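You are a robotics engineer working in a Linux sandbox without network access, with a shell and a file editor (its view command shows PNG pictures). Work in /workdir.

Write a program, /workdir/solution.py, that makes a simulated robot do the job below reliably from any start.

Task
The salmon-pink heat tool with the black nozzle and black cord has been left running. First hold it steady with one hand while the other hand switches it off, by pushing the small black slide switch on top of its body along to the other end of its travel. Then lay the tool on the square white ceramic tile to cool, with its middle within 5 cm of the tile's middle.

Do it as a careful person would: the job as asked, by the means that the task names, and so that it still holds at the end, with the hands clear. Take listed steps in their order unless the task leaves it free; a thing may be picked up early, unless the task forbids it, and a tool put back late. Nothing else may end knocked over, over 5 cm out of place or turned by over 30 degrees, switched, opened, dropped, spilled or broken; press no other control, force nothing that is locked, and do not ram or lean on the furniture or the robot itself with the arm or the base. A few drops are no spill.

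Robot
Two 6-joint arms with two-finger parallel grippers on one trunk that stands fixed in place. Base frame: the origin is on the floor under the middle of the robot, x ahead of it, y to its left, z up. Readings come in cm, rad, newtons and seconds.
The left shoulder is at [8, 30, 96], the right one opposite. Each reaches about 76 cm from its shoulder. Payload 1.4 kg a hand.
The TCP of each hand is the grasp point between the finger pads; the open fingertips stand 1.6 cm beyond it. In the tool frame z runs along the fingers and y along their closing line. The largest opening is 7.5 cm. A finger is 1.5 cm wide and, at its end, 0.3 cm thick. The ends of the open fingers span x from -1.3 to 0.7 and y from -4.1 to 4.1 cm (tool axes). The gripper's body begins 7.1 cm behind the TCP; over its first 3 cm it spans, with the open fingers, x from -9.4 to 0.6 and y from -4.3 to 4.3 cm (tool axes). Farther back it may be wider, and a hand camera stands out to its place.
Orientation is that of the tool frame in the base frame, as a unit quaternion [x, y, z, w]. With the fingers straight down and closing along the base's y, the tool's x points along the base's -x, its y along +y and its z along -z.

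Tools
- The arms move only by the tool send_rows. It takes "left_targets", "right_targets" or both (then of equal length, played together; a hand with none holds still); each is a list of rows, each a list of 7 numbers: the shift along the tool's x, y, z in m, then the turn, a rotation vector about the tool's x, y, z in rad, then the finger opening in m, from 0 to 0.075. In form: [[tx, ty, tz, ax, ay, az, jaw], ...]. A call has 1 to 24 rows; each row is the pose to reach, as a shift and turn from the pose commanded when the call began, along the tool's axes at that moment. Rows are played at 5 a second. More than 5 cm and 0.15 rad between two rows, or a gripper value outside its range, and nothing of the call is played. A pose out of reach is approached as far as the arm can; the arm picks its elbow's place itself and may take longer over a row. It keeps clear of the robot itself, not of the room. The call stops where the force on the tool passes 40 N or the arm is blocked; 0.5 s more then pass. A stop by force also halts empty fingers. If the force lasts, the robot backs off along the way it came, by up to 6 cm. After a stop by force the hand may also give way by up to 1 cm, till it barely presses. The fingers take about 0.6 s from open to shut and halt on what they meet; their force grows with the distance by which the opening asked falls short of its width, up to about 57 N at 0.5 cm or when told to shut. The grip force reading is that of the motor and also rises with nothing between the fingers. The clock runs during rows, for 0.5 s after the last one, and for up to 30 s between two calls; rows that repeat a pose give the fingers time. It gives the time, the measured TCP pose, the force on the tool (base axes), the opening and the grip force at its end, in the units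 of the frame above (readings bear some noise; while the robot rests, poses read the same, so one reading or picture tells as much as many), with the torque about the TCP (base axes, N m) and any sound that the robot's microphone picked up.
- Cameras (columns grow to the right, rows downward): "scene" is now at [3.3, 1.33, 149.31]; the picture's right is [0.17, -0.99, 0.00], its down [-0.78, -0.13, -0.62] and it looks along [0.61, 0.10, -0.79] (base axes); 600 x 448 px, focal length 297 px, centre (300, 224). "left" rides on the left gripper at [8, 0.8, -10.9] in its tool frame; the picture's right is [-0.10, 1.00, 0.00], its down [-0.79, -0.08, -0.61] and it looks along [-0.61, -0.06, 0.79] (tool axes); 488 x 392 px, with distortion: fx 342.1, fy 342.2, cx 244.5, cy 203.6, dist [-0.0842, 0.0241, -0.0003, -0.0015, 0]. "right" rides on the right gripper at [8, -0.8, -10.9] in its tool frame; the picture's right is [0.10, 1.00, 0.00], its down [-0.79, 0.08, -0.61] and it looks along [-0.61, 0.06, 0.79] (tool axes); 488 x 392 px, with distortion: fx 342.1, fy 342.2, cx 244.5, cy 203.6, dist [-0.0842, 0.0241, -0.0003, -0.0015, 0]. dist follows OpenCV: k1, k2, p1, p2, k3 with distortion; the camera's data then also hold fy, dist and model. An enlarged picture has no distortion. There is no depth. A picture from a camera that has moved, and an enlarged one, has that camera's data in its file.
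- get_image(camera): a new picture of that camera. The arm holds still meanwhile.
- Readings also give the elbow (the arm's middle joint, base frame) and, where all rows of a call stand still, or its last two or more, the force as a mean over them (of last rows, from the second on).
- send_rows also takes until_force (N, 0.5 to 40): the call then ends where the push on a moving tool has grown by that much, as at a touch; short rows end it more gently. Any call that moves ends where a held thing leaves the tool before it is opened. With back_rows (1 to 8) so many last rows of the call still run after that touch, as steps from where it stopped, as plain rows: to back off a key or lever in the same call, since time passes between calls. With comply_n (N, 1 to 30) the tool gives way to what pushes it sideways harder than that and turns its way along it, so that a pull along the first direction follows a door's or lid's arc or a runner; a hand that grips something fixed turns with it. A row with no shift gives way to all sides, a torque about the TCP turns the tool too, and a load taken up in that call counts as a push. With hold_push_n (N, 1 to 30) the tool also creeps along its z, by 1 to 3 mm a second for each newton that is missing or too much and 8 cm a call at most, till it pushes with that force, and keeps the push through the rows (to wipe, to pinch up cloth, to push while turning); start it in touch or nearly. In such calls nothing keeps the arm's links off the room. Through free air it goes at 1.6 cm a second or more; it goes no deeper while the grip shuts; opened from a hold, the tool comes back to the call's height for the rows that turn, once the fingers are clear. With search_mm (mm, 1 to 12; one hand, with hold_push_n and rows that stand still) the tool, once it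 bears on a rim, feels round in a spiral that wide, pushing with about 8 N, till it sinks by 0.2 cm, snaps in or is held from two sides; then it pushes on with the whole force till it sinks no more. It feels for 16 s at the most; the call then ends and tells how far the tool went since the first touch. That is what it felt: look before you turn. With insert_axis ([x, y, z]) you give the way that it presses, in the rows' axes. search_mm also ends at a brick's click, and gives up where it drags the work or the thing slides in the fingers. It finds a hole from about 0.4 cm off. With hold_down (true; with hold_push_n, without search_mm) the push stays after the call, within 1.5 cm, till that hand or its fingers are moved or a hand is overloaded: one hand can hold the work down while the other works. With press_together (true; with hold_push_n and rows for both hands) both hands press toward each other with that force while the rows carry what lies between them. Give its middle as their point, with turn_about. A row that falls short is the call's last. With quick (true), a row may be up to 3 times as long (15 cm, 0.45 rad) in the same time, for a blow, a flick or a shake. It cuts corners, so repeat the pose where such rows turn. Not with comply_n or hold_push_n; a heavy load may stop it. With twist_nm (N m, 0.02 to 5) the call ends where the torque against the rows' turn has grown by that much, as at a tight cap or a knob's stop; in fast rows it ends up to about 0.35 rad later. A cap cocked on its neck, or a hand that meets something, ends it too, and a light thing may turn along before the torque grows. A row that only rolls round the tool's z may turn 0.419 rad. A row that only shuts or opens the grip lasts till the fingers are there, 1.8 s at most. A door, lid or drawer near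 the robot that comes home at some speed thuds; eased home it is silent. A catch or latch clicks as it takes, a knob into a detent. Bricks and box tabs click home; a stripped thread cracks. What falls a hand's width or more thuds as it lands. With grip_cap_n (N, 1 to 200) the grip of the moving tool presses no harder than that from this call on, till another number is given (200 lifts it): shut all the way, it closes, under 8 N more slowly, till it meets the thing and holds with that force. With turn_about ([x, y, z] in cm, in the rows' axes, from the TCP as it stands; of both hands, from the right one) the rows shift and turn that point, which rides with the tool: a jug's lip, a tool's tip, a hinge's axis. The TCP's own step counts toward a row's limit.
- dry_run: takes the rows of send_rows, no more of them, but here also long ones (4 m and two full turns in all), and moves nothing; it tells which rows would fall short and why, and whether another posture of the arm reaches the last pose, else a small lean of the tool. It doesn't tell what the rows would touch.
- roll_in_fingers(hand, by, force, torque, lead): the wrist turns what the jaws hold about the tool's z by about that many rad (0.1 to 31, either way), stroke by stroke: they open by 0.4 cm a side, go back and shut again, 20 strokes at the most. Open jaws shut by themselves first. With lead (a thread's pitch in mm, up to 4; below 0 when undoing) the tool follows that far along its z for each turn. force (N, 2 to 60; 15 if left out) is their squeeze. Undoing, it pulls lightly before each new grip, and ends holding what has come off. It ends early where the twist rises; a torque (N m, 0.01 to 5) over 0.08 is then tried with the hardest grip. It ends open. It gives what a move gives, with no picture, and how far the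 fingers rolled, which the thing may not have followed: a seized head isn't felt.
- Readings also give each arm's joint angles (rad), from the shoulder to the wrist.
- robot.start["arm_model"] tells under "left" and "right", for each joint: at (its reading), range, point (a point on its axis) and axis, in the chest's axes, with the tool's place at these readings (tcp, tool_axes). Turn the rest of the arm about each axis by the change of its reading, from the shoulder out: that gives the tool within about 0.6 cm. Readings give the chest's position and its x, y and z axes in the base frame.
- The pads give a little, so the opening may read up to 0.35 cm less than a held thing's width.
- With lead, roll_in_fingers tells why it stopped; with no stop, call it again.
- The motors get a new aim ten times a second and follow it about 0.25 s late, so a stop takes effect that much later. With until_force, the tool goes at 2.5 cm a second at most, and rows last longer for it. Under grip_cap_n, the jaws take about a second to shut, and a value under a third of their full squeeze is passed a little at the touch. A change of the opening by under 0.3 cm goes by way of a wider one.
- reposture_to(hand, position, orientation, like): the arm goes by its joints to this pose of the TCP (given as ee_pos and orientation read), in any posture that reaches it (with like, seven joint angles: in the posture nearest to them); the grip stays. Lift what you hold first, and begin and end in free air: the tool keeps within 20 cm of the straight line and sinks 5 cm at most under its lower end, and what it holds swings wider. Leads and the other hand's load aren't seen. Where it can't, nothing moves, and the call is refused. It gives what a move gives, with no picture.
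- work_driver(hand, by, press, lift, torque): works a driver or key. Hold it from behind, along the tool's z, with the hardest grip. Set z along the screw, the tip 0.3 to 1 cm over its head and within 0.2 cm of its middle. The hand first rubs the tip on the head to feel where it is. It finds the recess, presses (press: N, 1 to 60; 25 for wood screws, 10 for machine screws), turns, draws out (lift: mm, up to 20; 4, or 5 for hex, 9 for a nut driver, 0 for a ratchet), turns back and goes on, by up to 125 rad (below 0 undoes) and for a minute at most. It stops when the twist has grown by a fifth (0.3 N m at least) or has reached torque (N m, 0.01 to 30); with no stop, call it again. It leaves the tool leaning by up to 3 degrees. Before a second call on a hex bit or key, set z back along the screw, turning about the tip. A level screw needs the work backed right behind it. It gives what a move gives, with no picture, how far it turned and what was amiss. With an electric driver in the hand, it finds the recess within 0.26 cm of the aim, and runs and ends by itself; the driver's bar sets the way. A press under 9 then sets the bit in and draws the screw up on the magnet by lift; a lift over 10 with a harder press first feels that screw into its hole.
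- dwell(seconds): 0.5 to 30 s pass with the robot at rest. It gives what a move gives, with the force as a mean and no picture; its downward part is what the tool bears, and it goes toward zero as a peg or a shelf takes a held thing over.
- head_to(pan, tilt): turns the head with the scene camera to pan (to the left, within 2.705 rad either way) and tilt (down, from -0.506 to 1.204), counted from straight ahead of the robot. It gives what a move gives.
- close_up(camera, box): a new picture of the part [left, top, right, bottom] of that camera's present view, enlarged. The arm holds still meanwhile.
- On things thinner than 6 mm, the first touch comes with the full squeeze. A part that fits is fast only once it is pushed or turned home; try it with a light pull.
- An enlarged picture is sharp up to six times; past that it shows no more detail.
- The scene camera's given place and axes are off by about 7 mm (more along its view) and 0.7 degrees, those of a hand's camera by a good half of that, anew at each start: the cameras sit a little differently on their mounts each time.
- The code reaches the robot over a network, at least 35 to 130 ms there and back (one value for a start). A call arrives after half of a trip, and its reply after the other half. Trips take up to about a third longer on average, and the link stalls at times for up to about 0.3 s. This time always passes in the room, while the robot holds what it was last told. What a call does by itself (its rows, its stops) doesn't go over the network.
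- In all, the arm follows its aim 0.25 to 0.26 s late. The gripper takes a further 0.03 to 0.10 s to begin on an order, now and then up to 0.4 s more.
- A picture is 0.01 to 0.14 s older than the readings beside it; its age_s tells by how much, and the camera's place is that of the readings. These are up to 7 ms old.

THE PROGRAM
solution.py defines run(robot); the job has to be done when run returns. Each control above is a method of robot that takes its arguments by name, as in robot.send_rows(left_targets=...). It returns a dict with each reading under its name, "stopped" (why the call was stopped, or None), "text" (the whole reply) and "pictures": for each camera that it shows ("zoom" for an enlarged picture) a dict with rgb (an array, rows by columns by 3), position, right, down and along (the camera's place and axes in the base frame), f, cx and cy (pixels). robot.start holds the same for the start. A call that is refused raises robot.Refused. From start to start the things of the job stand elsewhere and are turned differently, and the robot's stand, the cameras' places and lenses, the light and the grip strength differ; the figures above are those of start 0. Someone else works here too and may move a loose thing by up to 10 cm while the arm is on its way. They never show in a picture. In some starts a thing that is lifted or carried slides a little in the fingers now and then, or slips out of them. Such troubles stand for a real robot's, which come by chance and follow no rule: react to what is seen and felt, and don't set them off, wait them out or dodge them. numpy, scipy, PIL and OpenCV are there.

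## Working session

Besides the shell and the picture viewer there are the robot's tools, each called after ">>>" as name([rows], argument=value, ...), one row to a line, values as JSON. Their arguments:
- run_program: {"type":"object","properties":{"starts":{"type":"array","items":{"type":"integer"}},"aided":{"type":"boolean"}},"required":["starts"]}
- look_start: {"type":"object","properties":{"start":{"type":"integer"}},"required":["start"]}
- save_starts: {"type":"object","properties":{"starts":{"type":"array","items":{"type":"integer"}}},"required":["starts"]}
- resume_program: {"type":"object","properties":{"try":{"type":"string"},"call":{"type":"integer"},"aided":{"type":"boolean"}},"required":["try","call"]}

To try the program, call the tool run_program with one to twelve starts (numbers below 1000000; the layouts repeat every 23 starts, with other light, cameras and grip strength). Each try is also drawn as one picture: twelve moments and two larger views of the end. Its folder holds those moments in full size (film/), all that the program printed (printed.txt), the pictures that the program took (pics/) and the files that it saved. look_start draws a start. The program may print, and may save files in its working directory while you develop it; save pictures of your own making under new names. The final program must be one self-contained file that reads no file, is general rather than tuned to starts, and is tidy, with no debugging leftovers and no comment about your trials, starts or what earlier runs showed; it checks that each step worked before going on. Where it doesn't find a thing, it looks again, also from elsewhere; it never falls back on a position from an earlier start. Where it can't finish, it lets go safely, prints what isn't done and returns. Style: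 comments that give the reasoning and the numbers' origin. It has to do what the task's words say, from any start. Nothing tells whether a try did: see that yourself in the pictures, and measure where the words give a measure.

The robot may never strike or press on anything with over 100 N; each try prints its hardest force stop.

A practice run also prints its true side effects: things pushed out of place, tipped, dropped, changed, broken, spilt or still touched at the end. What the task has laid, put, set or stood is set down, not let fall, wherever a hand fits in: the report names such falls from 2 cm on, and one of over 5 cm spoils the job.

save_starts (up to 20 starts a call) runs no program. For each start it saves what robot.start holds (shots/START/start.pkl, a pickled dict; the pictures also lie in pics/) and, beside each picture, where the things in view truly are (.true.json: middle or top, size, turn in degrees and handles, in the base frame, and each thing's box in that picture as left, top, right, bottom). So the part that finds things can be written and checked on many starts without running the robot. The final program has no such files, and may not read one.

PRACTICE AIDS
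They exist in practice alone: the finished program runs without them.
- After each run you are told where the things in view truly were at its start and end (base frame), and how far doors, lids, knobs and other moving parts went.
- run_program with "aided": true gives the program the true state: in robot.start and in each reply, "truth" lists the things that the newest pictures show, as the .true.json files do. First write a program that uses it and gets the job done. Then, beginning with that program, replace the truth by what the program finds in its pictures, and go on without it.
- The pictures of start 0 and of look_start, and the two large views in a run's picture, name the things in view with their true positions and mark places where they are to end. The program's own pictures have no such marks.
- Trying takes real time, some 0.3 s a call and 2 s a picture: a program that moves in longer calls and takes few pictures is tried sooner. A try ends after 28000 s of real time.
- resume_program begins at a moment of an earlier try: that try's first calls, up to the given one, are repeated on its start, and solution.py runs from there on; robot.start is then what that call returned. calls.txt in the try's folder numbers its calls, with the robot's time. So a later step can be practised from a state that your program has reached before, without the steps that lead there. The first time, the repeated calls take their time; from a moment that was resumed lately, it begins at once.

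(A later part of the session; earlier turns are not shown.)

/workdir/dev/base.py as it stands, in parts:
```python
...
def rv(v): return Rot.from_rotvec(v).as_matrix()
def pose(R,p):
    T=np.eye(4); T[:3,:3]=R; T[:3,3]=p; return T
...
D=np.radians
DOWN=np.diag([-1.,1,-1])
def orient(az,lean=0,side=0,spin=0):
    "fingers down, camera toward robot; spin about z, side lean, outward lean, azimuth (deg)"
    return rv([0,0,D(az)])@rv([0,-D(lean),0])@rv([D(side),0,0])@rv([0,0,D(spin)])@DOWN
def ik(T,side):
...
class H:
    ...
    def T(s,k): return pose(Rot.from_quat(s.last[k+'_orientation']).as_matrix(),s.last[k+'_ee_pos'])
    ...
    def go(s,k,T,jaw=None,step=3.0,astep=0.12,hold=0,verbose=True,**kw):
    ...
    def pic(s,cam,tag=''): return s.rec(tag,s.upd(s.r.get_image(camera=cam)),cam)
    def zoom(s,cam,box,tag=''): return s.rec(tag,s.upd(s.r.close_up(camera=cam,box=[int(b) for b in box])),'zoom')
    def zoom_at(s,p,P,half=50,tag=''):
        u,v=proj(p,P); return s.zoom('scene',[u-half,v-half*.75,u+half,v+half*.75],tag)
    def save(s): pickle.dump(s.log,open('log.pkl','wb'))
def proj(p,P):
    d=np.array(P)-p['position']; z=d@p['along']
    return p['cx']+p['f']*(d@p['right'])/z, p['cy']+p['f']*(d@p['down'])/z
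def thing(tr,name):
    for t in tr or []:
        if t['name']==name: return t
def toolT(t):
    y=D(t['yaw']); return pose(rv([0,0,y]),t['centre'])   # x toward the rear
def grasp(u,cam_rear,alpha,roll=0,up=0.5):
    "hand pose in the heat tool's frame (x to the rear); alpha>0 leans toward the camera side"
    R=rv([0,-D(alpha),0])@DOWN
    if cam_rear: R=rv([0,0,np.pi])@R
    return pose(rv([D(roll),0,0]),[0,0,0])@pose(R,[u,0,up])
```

```bash
cd /workdir; cat > dev/e1.py <<'E'
def run(robot):
    h=H(robot); sp=robot.start['pictures']['scene']
    t=thing(robot.start['truth'],'craft heat tool'); T=toolT(t)
    h.zoom_at(sp,t['centre'],tag='tool')
    # gripper views
    P=pose(orient(35,35,0,-90),[48,-8,92])
    h.go('right',P)
    h.zoom_at(sp,(P@[-2,0,-8,1])[:3],80,'g1')
    h.go('right',P,jaw=0,hold=4)
    h.zoom_at(sp,(P@[-2,0,-8,1])[:3],80,'g2')
    h.zoom_at(sp,P[:3,3],35,'g2tip')
    h.pic('right','closed')
    h.zoom('right',[200,120,300,200],'closedtip')
    P=pose(orient(35,35,0,0),[48,-8,92])
    h.go('right',P)
    h.zoom_at(sp,(P@[-2,0,-8,1])[:3],80,'g3')
    h.go('right',pose(orient(0,0,0,0),[40,-30,89]),jaw=7.5)
    G=T@grasp(6,True,35,-10)
    h.go('left',pose(np.eye(3),[0,0,12])@G)
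    h.pic('left','l12'); h.pic('scene')
    h.go('left',pose(np.eye(3),[0,0,6])@G)
    h.pic('left','l6'); h.zoom('left',[120,60,380,270],'l6z')
    h.go('left',pose(np.eye(3),[0,0,1])@G,step=1)
    h.pic('left','l1'); h.zoom_at(sp,G[:3,3],70)
    h.save()
E
cat dev/base.py dev/e1.py > solution.py
cat > dev/mont.py <<'E'
import sys,glob,cv2,numpy as np,os
def mont(files,out,cols=3,w=600,h=450):
    ims=[]
    for f in files:
        im=cv2.imread(f) if isinstance(f,str) else f
        s=min(w/im.shape[1],h/im.shape[0]); im=cv2.resize(im,None,fx=s,fy=s,interpolation=cv2.INTER_AREA if s<1 else cv2.INTER_CUBIC)
        c=np.zeros((h,w,3),np.uint8); c[:im.shape[0],:im.shape[1]]=im[:h,:w]
        if isinstance(f,str): cv2.putText(c,os.path.basename(f)[:-4],(4,16),0,0.55,(0,255,255),1,cv2.LINE_AA)
        ims.append(c)
    while len(ims)%cols: ims.append(np.zeros_like(ims[0]))
    cv2.imwrite(out,np.vstack([np.hstack(ims[i:i+cols]) for i in range(0,len(ims),cols)]))
if __name__=='__main__':
    d=sys.argv[1]; fs=sorted(glob.glob(d+'/pics/*.png')); fs=[f for f in fs if '/000_' not in f]
    a=int(sys.argv[2]) if len(sys.argv)>2 else 0; b=int(sys.argv[3]) if len(sys.argv)>3 else 99
    cols=int(sys.argv[4]) if len(sys.argv)>4 else 3
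    print(len(fs)); w=1800//cols
    mont(fs[a:b],'/workdir/dev/m.png',cols,w,w*3//4)
E
```

```text
(no output)
```

>>> run_program(starts=[17], aided=true)

```text
start 17: the program ran to its end; ended at 18 s after 20 calls; force stops 0; side effects: none; picture: runs/004_start17/film.png
truly, at the start (base frame, cm): craft heat tool middle [54.0, 11.8, 78.4], turned 83.0 degrees; heat tool switch middle [54.1, 12.7, 81.2], slid to 0.9 (shut 0.0, open 0.9); drying tile top [44.8, -16.8, 76.7], turned -155.0 degrees; ceramic drying tile middle [44.8, -16.8, 76.3], turned -155.0 degrees; printed box card middle [54.3, 33.0, 76.2], turned -108.0 degrees; pale paper offcut middle [58.2, 28.8, 76.0], its own corners [[58.1, 30.7, 76.0], [57.3, 27.6, 76.0], [58.4, 27.2, 76.0], [58.9, 29.8, 76.0]], 100% lying open; kraft paper offcut middle [59.0, 29.0, 76.0], its own corners [[58.3, 30.8, 76.0], [57.9, 27.5, 76.0], [59.8, 27.1, 76.0], [60.0, 30.6, 76.0]], 100% lying open; white paper sliver middle [59.4, 31.0, 76.2], its own corners [[58.6, 31.5, 76.2], [58.4, 31.2, 76.2], [60.2, 30.5, 76.2], [60.3, 31.0, 76.2]], 100% lying open; kraft paper offcut middle [59.4, 32.5, 76.2], its own corners [[58.5, 33.3, 76.2], [58.7, 32.5, 76.2], [60.2, 31.1, 76.2], [60.2, 32.9, 76.2]], 100% lying open; dyed paper strip middle [63.7, 39.5, 76.6], its own corners [[60.4, 37.6, 77.0], [61.4, 36.1, 77.3], [67.1, 41.6, 76.3], [67.1, 41.6, 76.3]], 100% lying open; red painted card middle [67.7, 31.7, 77.0], turned -4.0 degrees; wide paper strip middle [66.8, 40.2, 76.2], its own corners [[58.6, 43.1, 76.2], [58.1, 40.0, 76.2], [75.3, 37.4, 76.2], [75.2, 40.4, 76.2]], 100% lying open; dyed paper sheet middle [69.4, 27.3, 76.9], its own corners [[63.8, 28.5, 76.6], [65.5, 23.4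, 76.0], [75.0, 26.1, 77.2], [73.1, 31.0, 77.9]], 100% lying open; dyed paper strip middle [67.2, 41.7, 76.3], its own corners [[69.0, 45.0, 76.2], [64.1, 39.5, 76.6], [65.3, 38.3, 76.6], [70.4, 44.0, 76.2]], 100% lying open; dyed paper strip middle [69.6, 42.0, 76.2], its own corners [[71.8, 46.1, 76.2], [66.1, 38.9, 76.2], [67.6, 37.8, 76.2], [73.0, 45.2, 76.2]], 100% lying open; fineliner cap middle [72.6, 36.5, 76.6], turned -49.0 degrees
truly, at the end (base frame, cm): craft heat tool middle [54.0, 11.8, 78.4], turned 83.0 degrees; heat tool switch middle [54.1, 12.7, 81.2], slid to 0.9 (shut 0.0, open 0.9); drying tile top [44.8, -16.8, 76.7], turned -155.0 degrees; pale paper offcut middle [58.2, 28.8, 76.0], its own corners [[58.1, 30.7, 76.0], [57.3, 27.6, 76.0], [58.4, 27.2, 76.0], [58.9, 29.8, 76.0]], 100% lying open; kraft paper offcut middle [59.0, 29.0, 76.0], its own corners [[58.3, 30.8, 76.0], [57.9, 27.5, 76.0], [59.8, 27.1, 76.0], [60.0, 30.6, 76.0]], 100% lying open; white paper sliver middle [59.4, 31.0, 76.2], its own corners [[58.6, 31.5, 76.2], [58.4, 31.2, 76.2], [60.2, 30.5, 76.2], [60.3, 31.0, 76.2]], 100% lying open; printed box card middle [54.3, 33.0, 76.2], turned -108.0 degrees; kraft paper offcut middle [59.4, 32.5, 76.2], its own corners [[58.5, 33.3, 76.2], [58.7, 32.5, 76.2], [60.2, 31.1, 76.2], [60.2, 32.9, 76.2]], 100% lying open; dyed paper sheet middle [69.4, 27.3, 76.9], its own corners [[63.8, 28.5, 76.6], [65.5, 23.4, 76.0], [75.0, 26.1, 77.2], [73.1, 31.0, 77.9]], 100% lying open; ceramic drying tile middle [44.8, -16.8, 76.3], turned -155.0 degrees; red painted card middle [67.7, 31.7, 77.0], turned -4.0 degrees; dyed paper strip middle [63.7, 39.5, 76.6], its own corners [[60.4, 37.6, 77.0], [61.4, 36.1, 77.3], [67.1, 41.6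, 76.3], [67.1, 41.6, 76.3]], 100% lying open; red tape runner middle [76.9, 27.0, 76.6], turned -90.0 degrees; wide paper strip middle [66.8, 40.2, 76.2], its own corners [[58.6, 43.1, 76.2], [58.1, 40.0, 76.2], [75.3, 37.4, 76.2], [75.2, 40.4, 76.2]], 100% lying open; dyed paper strip middle [65.8, 42.2, 76.3], its own corners [[60.5, 40.7, 76.2], [61.1, 39.5, 76.4], [71.0, 43.5, 76.4], [70.7, 45.1, 76.3]], 100% lying open; black fineliner pen middle [80.1, 27.7, 76.6], turned -118.0 degrees
truly, parts that move: heat tool switch slides from 0 (shut) to 9 (open) mm: 9 at the start, 9 to 9 on the way, 9 at the end
2.7 right tgt [48. -8. 92.] err [ 0.07  0.02 -0.23] rot [0.  0.3 0.5] F [4.7, 0.8, 1.1] w 7.49 0.0 q [0.335, 0.368, 0.0, 1.812, 0.377, 1.408, 1.339] []
4.8 right tgt [48. -8. 92.] err [ 0.09  0.01 -0.3 ] rot [-0.1  0.4  0.1] F [3.5, 0.7, 0.2] w 0.0 39.6 q [0.337, 0.367, 0.0, 1.813, 0.374, 1.412, 1.344] []
8.6 right tgt [48. -8. 92.] err [ 0.05 -0.02  0.22] rot [ 0.5  0.  -0.3] F [-3.4, -1.9, -0.2] w 0.0 39.9 q [0.459, 0.417, 0.0, 1.623, 0.49, 1.48, -0.115] []
10.8 right tgt [ 40. -30.  89.] err [-0.25  0.3   0.06] rot [ 0.3 -0.3  0.3] F [-3.5, -0.1, -0.7] w 7.44 0.0 q [0.005, 0.459, 0.0, 1.616, 1.061, 1.566, 0.0] []
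14.6 left tgt [54.65 17.77 90.89] err [0.01 0.27 0.19] rot [ 0.4 -0.2  0.8] F [-11.6, 0.9, -2.9] w 7.49 0.2 q [0.126, 0.763, 0.0, 1.079, 1.112, 0.972, -1.553] []
15.8 left tgt [54.65 17.77 84.89] err [0.12 0.3  0.58] rot [ 0.5 -0.5  0.7] F [-4.4, 0.1, 1.0] w 7.49 0.0 q [0.126, 0.799, 0.0, 1.241, 0.911, 0.972, -1.555] []
17.6 left tgt [54.65 17.77 79.89] err [0.18 0.33 0.7 ] rot [ 0.5 -0.5  0.7] F [-4.5, 0.1, 2.7] w 7.49 0.1 q [0.124, 0.864, 0.0, 1.326, 0.761, 0.972, -1.555] []
```

```bash
cd /workdir; python3 dev/mont.py runs/004_start17 0 13 4
```

```text
13
```

View /workdir/dev/m.png

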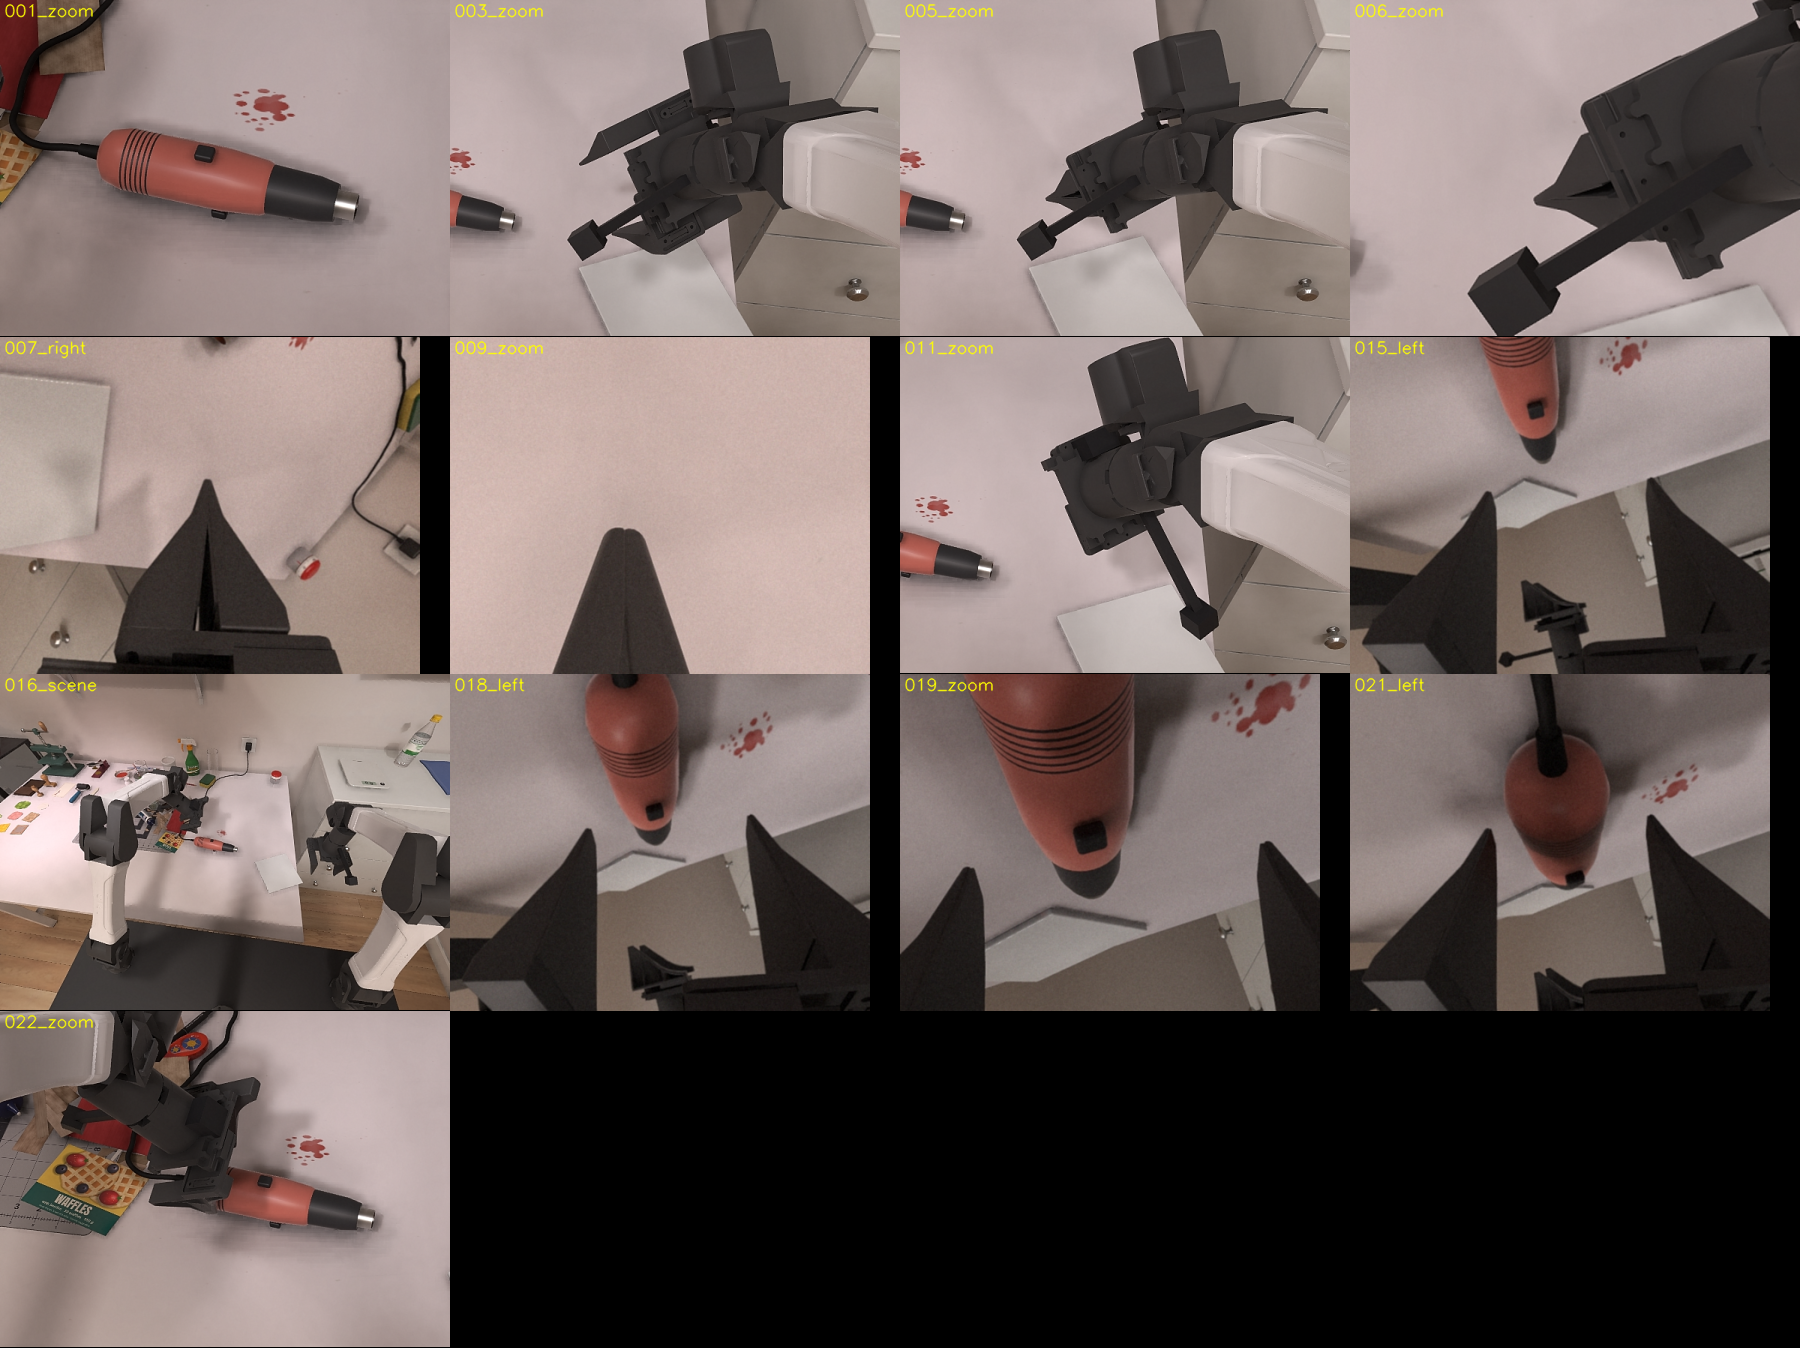

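```bash
cd /workdir/dev; ls ../runs/004_start17; cat > t2.py <<'E'
from base import *
import json
log=pickle.load(open('../runs/004_start17/log.pkl','rb'))
p=log[0]['pic']; t=thing(log[0]['truth'],'craft heat tool'); T=toolT(t)
# rectify onto the plane through the axis that faces the camera
c=T[:3,3]; a=T[:3,0]; v=c-p['position']; n=v-(v@a)*a; n/=np.linalg.norm(n); b=np.cross(a,n)
S=70
U,V=np.meshgrid(np.arange(-12.5*S,12.5*S)/S,np.arange(-5*S,5*S)/S)
P=c+U[...,None]*a+V[...,None]*b
u,w=proj(p,P)
im=cv2.remap(p['rgb'],u.astype('f4'),w.astype('f4'),cv2.INTER_CUBIC)
for k in range(-12,13):
    x=int((k+12.5)*S); cv2.line(im,(x,0),(x,20),(0,0,255),1); cv2.putText(im,str(k),(x-8,38),0,0.5,(0,0,255),1)
    for j in range(-4,5): cv2.circle(im,(x,int((j+5)*S)),1,(0,255,0),-1)
cv2.imwrite('m.png',im[:,:,::-1]); print(n,b,a,np.linalg.norm(v))
E
python3 t2.py
```

```text
calls.txt
film
film.png
log.pkl
pics
printed.txt
solution.py
[ 0.56615186 -0.06951471 -0.82136458] [-0.81524226  0.10009916 -0.57040356] [0.12186934 0.99254615 0.        ] 87.73359732736371
```

View /workdir/dev/m.png

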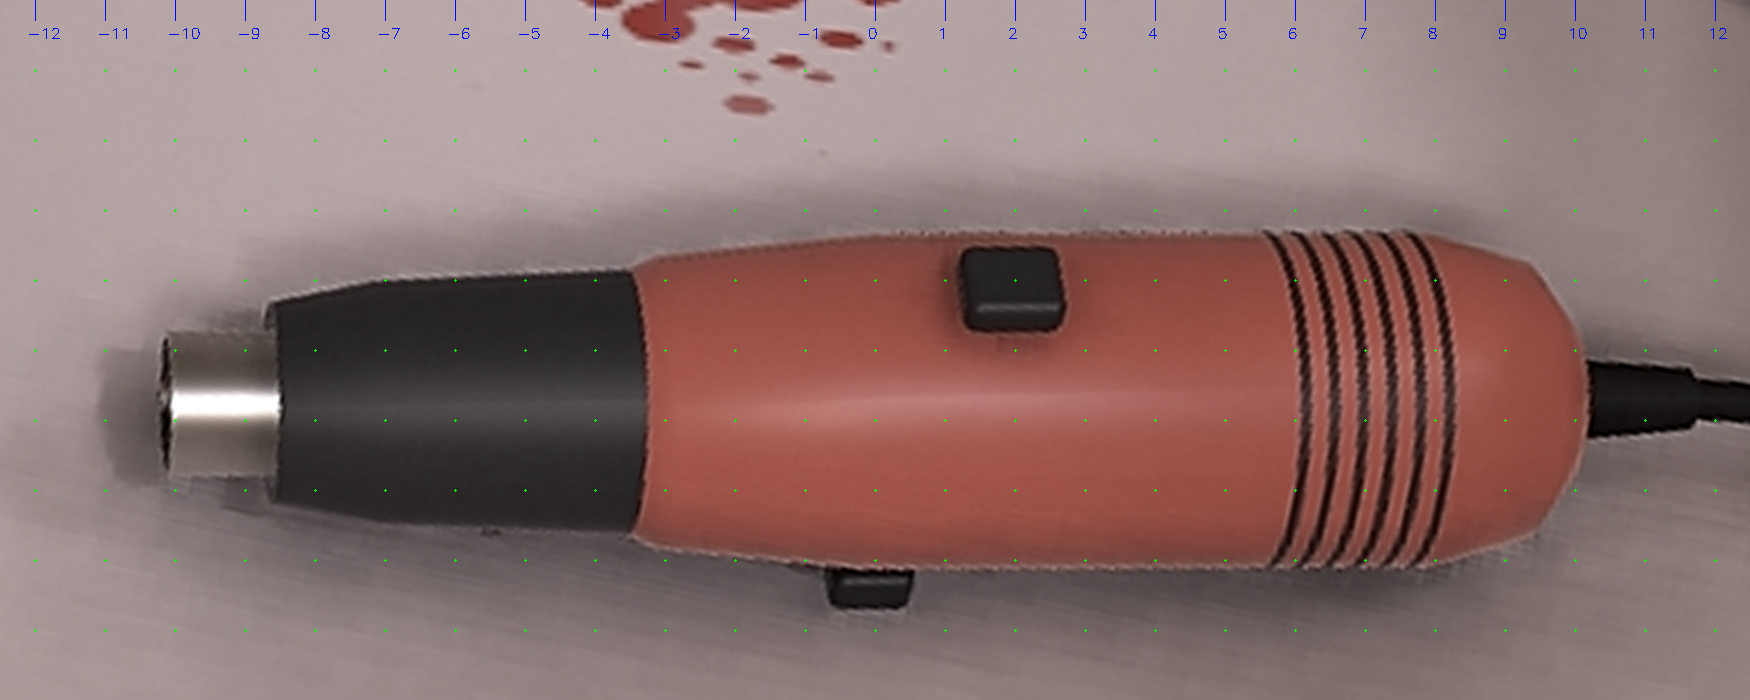

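```bash
cd /workdir/dev; cat >> base.py <<'E'
def margin(q): return min(q['slack']/1.0,(1.536-abs(q['q5']))/0.08,(2.059-abs(q['spin']))/0.08,(1.536-abs(q['sd']))/0.08)
def pusher(u,h,lean=40,side=0,lat=0):
    "right hand in the heat tool's frame with its fingertip at (u,lat,h); camera on +y side"
    R=rv([D(side),0,0])@rv([0,-D(lean),0])@rv([0,0,-np.pi/2])@DOWN
    return pose(R,np.array([u,lat,h])-R@np.array([-0.3,0,1.6]))
E
cat > t3.py <<'E'
from base import *
print(pusher(0,2.4).round(2))
for yaw in (75,90,105,120,135):
  for side in (0,-15):
    print('yaw',yaw,'side',side,' cols y=-5..20')
    for x in (42,46,50,54,58):
        row=[]
        for y in (-5,0,5,10,15,20):
            T=pose(rv([0,0,D(yaw)]),[x,y,78.4])
            a=margin(ik(T@grasp(6,True,42),'left')); b=margin(ik(T@pusher(1.5,2.4,40,side),'right'))
            row.append(f'{a:5.1f}/{b:5.1f}')
        print(x,' '.join(row))
E
python3 t3.py
```

```text
[[-0.    0.77  0.64 -1.03]
 [ 1.    0.    0.    0.3 ]
 [-0.    0.64 -0.77  3.63]
 [ 0.    0.    0.    1.  ]]
yaw 75 side 0  cols y=-5..20
42   9.7/ 12.3   8.4/ 13.0   6.5/ 12.8   4.5/ 10.2   2.4/  7.1   0.4/  3.8
46   5.9/ 12.2   7.3/ 11.3   6.1/  9.3   4.2/  6.8   2.4/  4.0   0.6/  0.8
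50   2.1/  8.8   3.4/  7.5   4.2/  5.7   4.0/  3.4   2.3/  0.8   0.7/ -2.2
54  -1.7/  4.9  -0.5/  3.7   0.2/  2.0   0.4/ -0.1  -0.1/ -2.6  -2.2/ -5.4
58  -5.6/  1.0  -4.5/ -0.1  -3.8/ -1.7  -3.6/ -3.6  -3.8/ -6.0  -4.4/ -8.6
yaw 75 side -15  cols y=-5..20
42   9.7/ 14.4   8.4/ 15.3   6.5/ 14.5   4.5/ 13.0   2.4/  9.7   0.4/  6.0
46   5.9/ 14.1   7.3/ 14.9   6.1/ 12.8   4.2/ 10.0   2.4/  6.8   0.6/  3.3
50   2.1/ 13.2   3.4/ 11.5   4.2/  9.4   4.0/  6.7   2.3/  3.8   0.7/  0.5
54  -1.7/  9.4  -0.5/  7.9   0.2/  5.8   0.4/  3.4  -0.1/  0.6  -2.2/ -2.5
58  -5.6/  5.6  -4.5/  4.1  -3.8/  2.3  -3.6/ -0.0  -3.8/ -2.6  -4.4/ -5.6
yaw 90 side 0  cols y=-5..20
42  11.5/ 11.1  11.0/ 11.1  10.5/  9.1   8.9/  6.7   6.6/  3.8   4.3/  0.7
46  10.9/  8.6  10.8/  7.3  10.4/  5.5   8.6/  3.3   6.6/  0.6   4.5/ -2.4
50   7.2/  4.7   8.6/  3.5   9.5/  1.9   8.4/ -0.2   6.5/ -2.7   4.6/ -5.5
54   3.4/  0.8   4.7/ -0.3   5.5/ -1.9   5.7/ -3.8   5.4/ -6.1   4.6/ -8.8
58  -0.4/ -3.2   0.8/ -4.2   1.5/ -5.6   1.7/ -7.4   1.4/ -9.6   0.7/-12.1
yaw 90 side -15  cols y=-5..20
42  11.5/ 12.4  11.0/ 13.1  10.5/ 13.5   8.9/ 10.8   6.6/  7.6   4.3/  4.2
46  10.9/ 12.1  10.8/ 12.2  10.4/ 10.1   8.6/  7.5   6.6/  4.6   4.5/  1.3
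50   7.2/  9.9   8.6/  8.5   9.5/  6.6   8.4/  4.2   6.5/  1.4   4.6/ -1.6
54   3.4/  6.1   4.7/  4.7   5.5/  2.9   5.7/  0.7   5.4/ -1.8   4.6/ -4.7
58  -0.4/  2.2   0.8/  0.9   1.5/ -0.7   1.7/ -2.8   1.4/ -5.2   0.7/ -8.0
yaw 105 side 0  cols y=-5..20
42  13.5/  8.2  12.7/  6.8  11.9/  5.0  11.2/  2.6  10.6/ -0.1   8.7/ -3.1
46  13.1/  4.3  12.4/  3.1  11.7/  1.3  11.1/ -0.9  10.5/ -3.4   8.9/ -6.3
50  11.4/  0.4  12.2/ -0.8  11.6/ -2.4  11.0/ -4.4  10.5/ -6.8   9.1/ -9.5
54   7.8/ -3.5   9.4/ -4.6  10.4/ -6.1  10.9/ -8.0  10.5/-10.3   9.2/-12.8
58   4.0/ -7.4   5.5/ -8.5   6.5/ -9.9   6.9/-11.7   6.7/-13.8   6.0/-16.2
yaw 105 side -15  cols y=-5..20
42  13.5/ 10.9  12.7/ 11.4  11.9/ 10.2  11.2/  7.7  10.6/  4.7   8.7/  1.5
46  13.1/  9.9  12.4/  8.5  11.7/  6.6  11.1/  4.3  10.5/  1.6   8.9/ -1.5
50  11.4/  6.0  12.2/  4.8  11.6/  3.0  11.0/  0.8  10.5/ -1.7   9.1/ -4.6
54   7.8/  2.1   9.4/  0.9  10.4/ -0.7  10.9/ -2.7  10.5/ -5.1   9.2/ -7.8
58   4.0/ -1.8   5.5/ -2.9   6.5/ -4.4   6.9/ -6.3   6.7/ -8.5   6.0/-11.1
yaw 120 side 0  cols y=-5..20
42  16.1/  4.2  15.2/  2.6  14.2/  0.7  13.1/ -1.7  12.0/ -4.3  11.1/ -7.3
46  15.6/  0.3  14.7/ -1.1  13.8/ -3.0  12.9/ -5.1  12.0/ -7.7  11.2/-10.5
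50  14.4/ -3.6  14.4/ -4.9  13.6/ -6.6  12.7/ -8.7  11.9/-11.1  11.2/-13.8
54  10.9/ -7.5  12.9/ -8.7  13.3/-10.4  12.6/-12.3  11.9/-14.6  11.2/-17.1
58   7.3/-11.4   9.2/-12.6  10.5/-14.1  11.3/-15.9  11.5/-18.1  11.0/-20.5
yaw 120 side -15  cols y=-5..20
42  16.1/  9.6  15.2/  8.2  14.2/  6.3  13.1/  3.9  12.0/  1.1  11.1/ -2.0
46  15.6/  5.7  14.7/  4.4  13.8/  2.6  12.9/  0.4  12.0/ -2.2  11.2/ -5.1
50  14.4/  1.8  14.4/  0.6  13.6/ -1.0  12.7/ -3.1  11.9/ -5.5  11.2/ -8.3
54  10.9/ -2.2  12.9/ -3.3  13.3/ -4.8  12.6/ -6.7  11.9/ -9.0  11.2/-11.6
58   7.3/ -6.1   9.2/ -7.1  10.5/ -8.5  11.3/-10.3  11.5/-12.5  11.0/-14.9
yaw 135 side 0  cols y=-5..20
42  15.8/ -0.5  15.1/ -1.7  14.7/ -3.3  14.7/ -5.8  14.4/ -8.6  13.1/-11.6
46  16.7/ -3.2  16.0/ -4.8  15.6/ -6.9  15.4/ -9.2  14.2/-11.9  13.1/-14.8
50  15.9/ -7.0  17.0/ -8.6  16.2/-10.5  15.2/-12.7  14.1/-15.2  13.1/-18.0
54  12.6/-10.8  15.0/-12.3  15.9/-14.1  14.9/-16.3  14.0/-18.6  13.1/-21.3
58   9.2/-14.7  11.5/-16.1  13.2/-17.8  14.5/-19.8  13.9/-22.1  13.1/-24.7
yaw 135 side -15  cols y=-5..20
42  15.8/  5.5  15.1/  4.0  14.7/  2.0  14.7/ -0.3  14.4/ -3.0  13.1/ -6.0
46  16.7/  1.6  16.0/  0.2  15.6/ -1.6  15.4/ -3.8  14.2/ -6.3  13.1/ -9.2
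50  15.9/ -2.3  17.0/ -3.6  16.2/ -5.3  15.2/ -7.3  14.1/ -9.7  13.1/-12.4
54  12.6/ -6.2  15.0/ -7.4  15.9/ -9.0  14.9/-10.9  14.0/-13.2  13.1/-15.8
58   9.2/-10.1  11.5/-11.3  13.2/-12.8  14.5/-14.6  13.9/-16.7  13.1/-19.2
```

```bash
cd /workdir; cat > dev/e2.py <<'E'
def up(z): return pose(np.eye(3),[0,0,z])
def run(robot):
    h=H(robot); sp=robot.start['pictures']['scene']
    t=thing(robot.start['truth'],'craft heat tool'); T=toolT(t); tile=thing(robot.start['truth'],'drying tile')
    def show(tag):
        h.zoom_at(sp,T[:3,3],70,tag); tr=h.log[-1]['truth']
        a=thing(tr,'craft heat tool'); b=thing(tr,'heat tool switch')
        print('   ',tag,a and (a['centre'],a['yaw'],a['tilt'],a['foot_top_z']),b and (b['centre'],b['now']))
        return a
    h.pic('left','open'); h.pic('right','open')
    g=grasp(6,True,40,0,0.3); G=T@g
    h.go('left',up(12)@G)
    h.go('left',up(5)@G); h.pic('left','l5')
    h.go('left',G,step=1)
    e=G[:3,3]-h.T('left')[:3,3]
    h.go('left',pose(np.eye(3),e)@G,step=1); h.pic('left','l0')
    h.go('left',h.cmd['left'],jaw=0,hold=3); h.pic('left','closed'); show('closed')
    h.go('left',up(3.5)@G,step=1); h.pic('left','lifted'); show('lifted')
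    T=pose(rv([0,0,D(90)]),[46,8,78.4]); G=T@g
    h.go('left',up(3.5)@G,step=2); h.pic('left','carried'); show('carried')
    for z in (1.5,0.5,0,-0.5,-1):
        h.go('left',up(z)@G,step=0.5); a=show('down %s'%z)
    h.pic('left','down')
    T=toolT(a)
    h.go('right',pose(orient(20,20),[40,-20,92]),jaw=0)
    h.go('right',T@pusher(-3,8,40,-15)); h.pic('right','r8'); show('r8'); h.pic('scene')
    h.go('right',T@pusher(-1.8,4.5,40,-15),step=1); h.pic('right','r4.5'); h.zoom('right',[120,60,380,270],'r4.5z'); show('r4.5'); h.pic('left','r4.5')
    for z in (3.5,3,2.5,2,1.5):
        h.go('right',T@pusher(-1.5,z,40,-15),step=0.5); h.zoom('right',[170,90,330,220],'r%s'%z)
    show('touch')
    for u in (-0.5,0.3,0.8,1.3,1.8,2.3):
        r=h.go('right',T@pusher(u,1.8,40,-15),step=0.3); print('  L',r['left_ee_pos'],r['left_wrist_force']); h.zoom('right',[170,90,330,220],'u%s'%u); tr=h.log[-1]['truth']; print('   ',thing(tr,'heat tool switch'))
    h.go('right',T@pusher(-1.8,4.5,40,-15),step=1); h.pic('right','after'); show('after')
    h.save()
E
cat dev/base.py dev/e2.py > solution.py
```

```text
(no output)
```

>>> run_program(starts=[17], aided=true)

```text
start 17: the program ran to its end; ended at 39 s after 64 calls; force stops 0; side effects: heat tool is still touched; picture: runs/005_start17/film.png
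truly, at the start (base frame, cm): craft heat tool middle [54.0, 11.8, 78.4], turned 83.0 degrees; heat tool switch middle [54.1, 12.7, 81.2], slid to 0.9 (shut 0.0, open 0.9); drying tile top [44.8, -16.8, 76.7], turned -155.0 degrees; ceramic drying tile middle [44.8, -16.8, 76.3], turned -155.0 degrees; printed box card middle [54.3, 33.0, 76.2], turned -108.0 degrees; pale paper offcut middle [58.2, 28.8, 76.0], its own corners [[58.1, 30.7, 76.0], [57.3, 27.6, 76.0], [58.4, 27.2, 76.0], [58.9, 29.8, 76.0]], 100% lying open; kraft paper offcut middle [59.0, 29.0, 76.0], its own corners [[58.3, 30.8, 76.0], [57.9, 27.5, 76.0], [59.8, 27.1, 76.0], [60.0, 30.6, 76.0]], 100% lying open; white paper sliver middle [59.4, 31.0, 76.2], its own corners [[58.6, 31.5, 76.2], [58.4, 31.2, 76.2], [60.2, 30.5, 76.2], [60.3, 31.0, 76.2]], 100% lying open; kraft paper offcut middle [59.4, 32.5, 76.2], its own corners [[58.5, 33.3, 76.2], [58.7, 32.5, 76.2], [60.2, 31.1, 76.2], [60.2, 32.9, 76.2]], 100% lying open; dyed paper strip middle [63.7, 39.5, 76.6], its own corners [[60.4, 37.6, 77.0], [61.4, 36.1, 77.3], [67.1, 41.6, 76.3], [67.1, 41.6, 76.3]], 100% lying open; red painted card middle [67.7, 31.7, 77.0], turned -4.0 degrees; wide paper strip middle [66.8, 40.2, 76.2], its own corners [[58.6, 43.1, 76.2], [58.1, 40.0, 76.2], [75.3, 37.4, 76.2], [75.2, 40.4, 76.2]], 100% lying open; dyed paper sheet middle [69.4, 27.3, 76.9], its own corners [[63.8, 28.5, 76.6], [65.5, 23.4, 76.0], [75.0, 26.1, 77.2], [73.1, 31.0, 77.9]], 100% lying open; dyed paper strip middle [67.2, 41.7, 76.3], its own corners [[69.0, 45.0, 76.2], [64.1, 39.5, 76.6], [65.3, 38.3, 76.6], [70.4, 44.0, 76.2]], 100% lying open; dyed paper strip middle [69.6, 42.0, 76.2], its own corners [[71.8, 46.1, 76.2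], [66.1, 38.9, 76.2], [67.6, 37.8, 76.2], [73.0, 45.2, 76.2]], 100% lying open; fineliner cap middle [72.6, 36.5, 76.6], turned -49.0 degrees
truly, at the end (base frame, cm): craft heat tool middle [46.2, 8.4, 78.4], turned 92.0 degrees; heat tool switch middle [46.1, 10.2, 81.2], slid to 0.0 (shut 0.0, open 0.9); drying tile top [44.8, -16.8, 76.7], turned -155.0 degrees; printed box card middle [54.3, 33.0, 76.2], turned -108.0 degrees; ceramic drying tile middle [44.8, -16.8, 76.3], turned -155.0 degrees; dyed paper sheet middle [69.0, 27.4, 76.9], its own corners [[63.5, 28.8, 76.5], [65.0, 23.6, 76.4], [74.6, 26.0, 77.5], [72.9, 31.0, 77.5]], 100% lying open; red painted card middle [67.7, 31.7, 77.0], turned -4.0 degrees; wide paper strip middle [66.8, 40.2, 76.2], its own corners [[58.6, 43.1, 76.2], [58.1, 40.0, 76.2], [75.3, 37.4, 76.2], [75.2, 40.4, 76.2]], 100% lying open; red tape runner middle [76.9, 27.0, 76.6], turned -90.0 degrees; black fineliner pen middle [80.1, 27.7, 76.6], turned -118.0 degrees; heat tool cord middle [82.3, 14.1, 77.9]; blue marker middle [77.2, 34.7, 76.8], turned -86.0 degrees; white paint marker middle [79.6, 31.4, 76.8], turned -92.0 degrees; grey chipboard middle [76.0, 39.7, 76.2], turned -22.0 degrees; paper lettuce leaf middle [81.7, 33.4, 76.2], its own corners [[78.1, 33.9, 76.4], [77.6, 32.6, 76.5], [84.7, 32.6, 76.0], [84.4, 34.6, 76.0]], 100% lying open; glue bottle middle [66.6, 48.5, 78.1], turned 143.0 degrees
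truly, parts that move: heat tool switch slides from 0 (shut) to 9 (open) mm: 9 at the start, -0 to 9 on the way, 0 at the end
ot [ 0.8 -0.3 -0.4] F [-5.1, -5.3, 3.7] w 0.0 45.7 q [0.552, 0.838, 0.0, 1.452, 0.25, 1.089, 0.579] []
  L [46.04, 14.35, 78.08] [-0.5, 0.9, 3.2]
    {'name': 'heat tool switch', 'centre': [46.0, 9.1, 81.2], 'handles': [[46.0, 9.1, 81.3]], 'moves': 'slides', 'axis': [0.04, -1.0, 0.0], 'now': 0.9, 'shut_open': [0.0, 0.9]}
32.7 right tgt [45.42  7.45 81.31] err [ 0.63 -0.73  1.42] rot [ 0.6 -0.7 -0.7] F [-5.3, -6.9, 2.5] w 0.0 45.6 q [0.562, 0.846, 0.0, 1.429, 0.253, 1.103, 0.59] []
  L [46.07, 14.41, 78.06] [-0.9, 2.2, 3.3]
    {'name': 'heat tool switch', 'centre': [46.1, 9.2, 81.2], 'handles': [[46.1, 9.2, 81.3]], 'moves': 'slides', 'axis': [0.04, -1.0, 0.0], 'now': 0.9, 'shut_open': [0.0, 0.9]}
33.8 right tgt [45.4   7.95 81.31] err [ 0.74 -0.57  1.47] rot [ 0.7 -0.9 -0.6] F [-4.5, -5.7, 3.9] w 0.0 44.9 q [0.572, 0.86, 0.0, 1.405, 0.257, 1.11, 0.599] []
  L [46.08, 14.46, 78.06] [-0.7, 1.3, 3.4]
    {'name': 'heat tool switch', 'centre': [46.1, 9.3, 81.2], 'handles': [[46.1, 9.3, 81.3]], 'moves': 'slides', 'axis': [0.04, -1.0, 0.0], 'now': 0.9, 'shut_open': [0.0, 0.9]}
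34.9 right tgt [45.38  8.45 81.31] err [ 0.79 -0.76  1.47] rot [ 0.5 -0.7 -0.9] F [-1.8, -5.1, 3.8] w 0.0 45.1 q [0.579, 0.867, 0.0, 1.389, 0.267, 1.114, 0.607] []
  L [46.08, 14.46, 78.06] [0.4, 0.8, 3.4]
    {'name': 'heat tool switch', 'centre': [46.1, 9.4, 81.2], 'handles': [[46.1, 9.4, 81.3]], 'moves': 'slides', 'axis': [0.04, -1.0, 0.0], 'now': 0.81, 'shut_open': [0.0, 0.9]}
36.0 right tgt [45.37  8.95 81.31] err [ 0.89 -0.98  1.47] rot [ 0.3 -0.8 -1. ] F [-5.6, -6.7, 3.9] w 0.0 45.3 q [0.585, 0.874, 0.0, 1.374, 0.272, 1.122, 0.613] []
  L [46.12, 14.49, 78.07] [-0.8, 1.1, 2.8]
    {'name': 'heat tool switch', 'centre': [46.1, 9.7, 81.2], 'handles': [[46.1, 9.7, 81.3]], 'moves': 'slides', 'axis': [0.04, -1.0, 0.0], 'now': 0.55, 'shut_open': [0.0, 0.9]}
37.1 right tgt [45.35  9.45 81.31] err [ 0.9  -0.84  1.47] rot [ 0.3 -1.  -1. ] F [-5.1, -6.6, 3.7] w 0.0 45.2 q [0.595, 0.885, 0.0, 1.356, 0.274, 1.129, 0.621] ['heard: click']
  L [46.14, 14.54, 78.07] [-1.3, 2.1, 3.4]
    {'name': 'heat tool switch', 'centre': [46.1, 10.3, 81.2], 'handles': [[46.1, 10.3, 81.3]], 'moves': 'slides', 'axis': [0.04, -1.0, 0.0], 'now': -0.0, 'shut_open': [0.0, 0.9]}
38.9 right tgt [45.49  5.35 84.01] err [ 0.06  0.11 -0.74] rot [-0.5  0.3 -0.4] F [4.6, 2.5, -1.2] w 0.0 45.0 q [0.548, 0.813, 0.0, 1.456, 0.297, 1.098, 0.569] []
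    after ([46.2, 8.4, 78.4], 92.0, 0, [76.0, 80.8]) ([46.1, 10.2, 81.2], 0.0)
```

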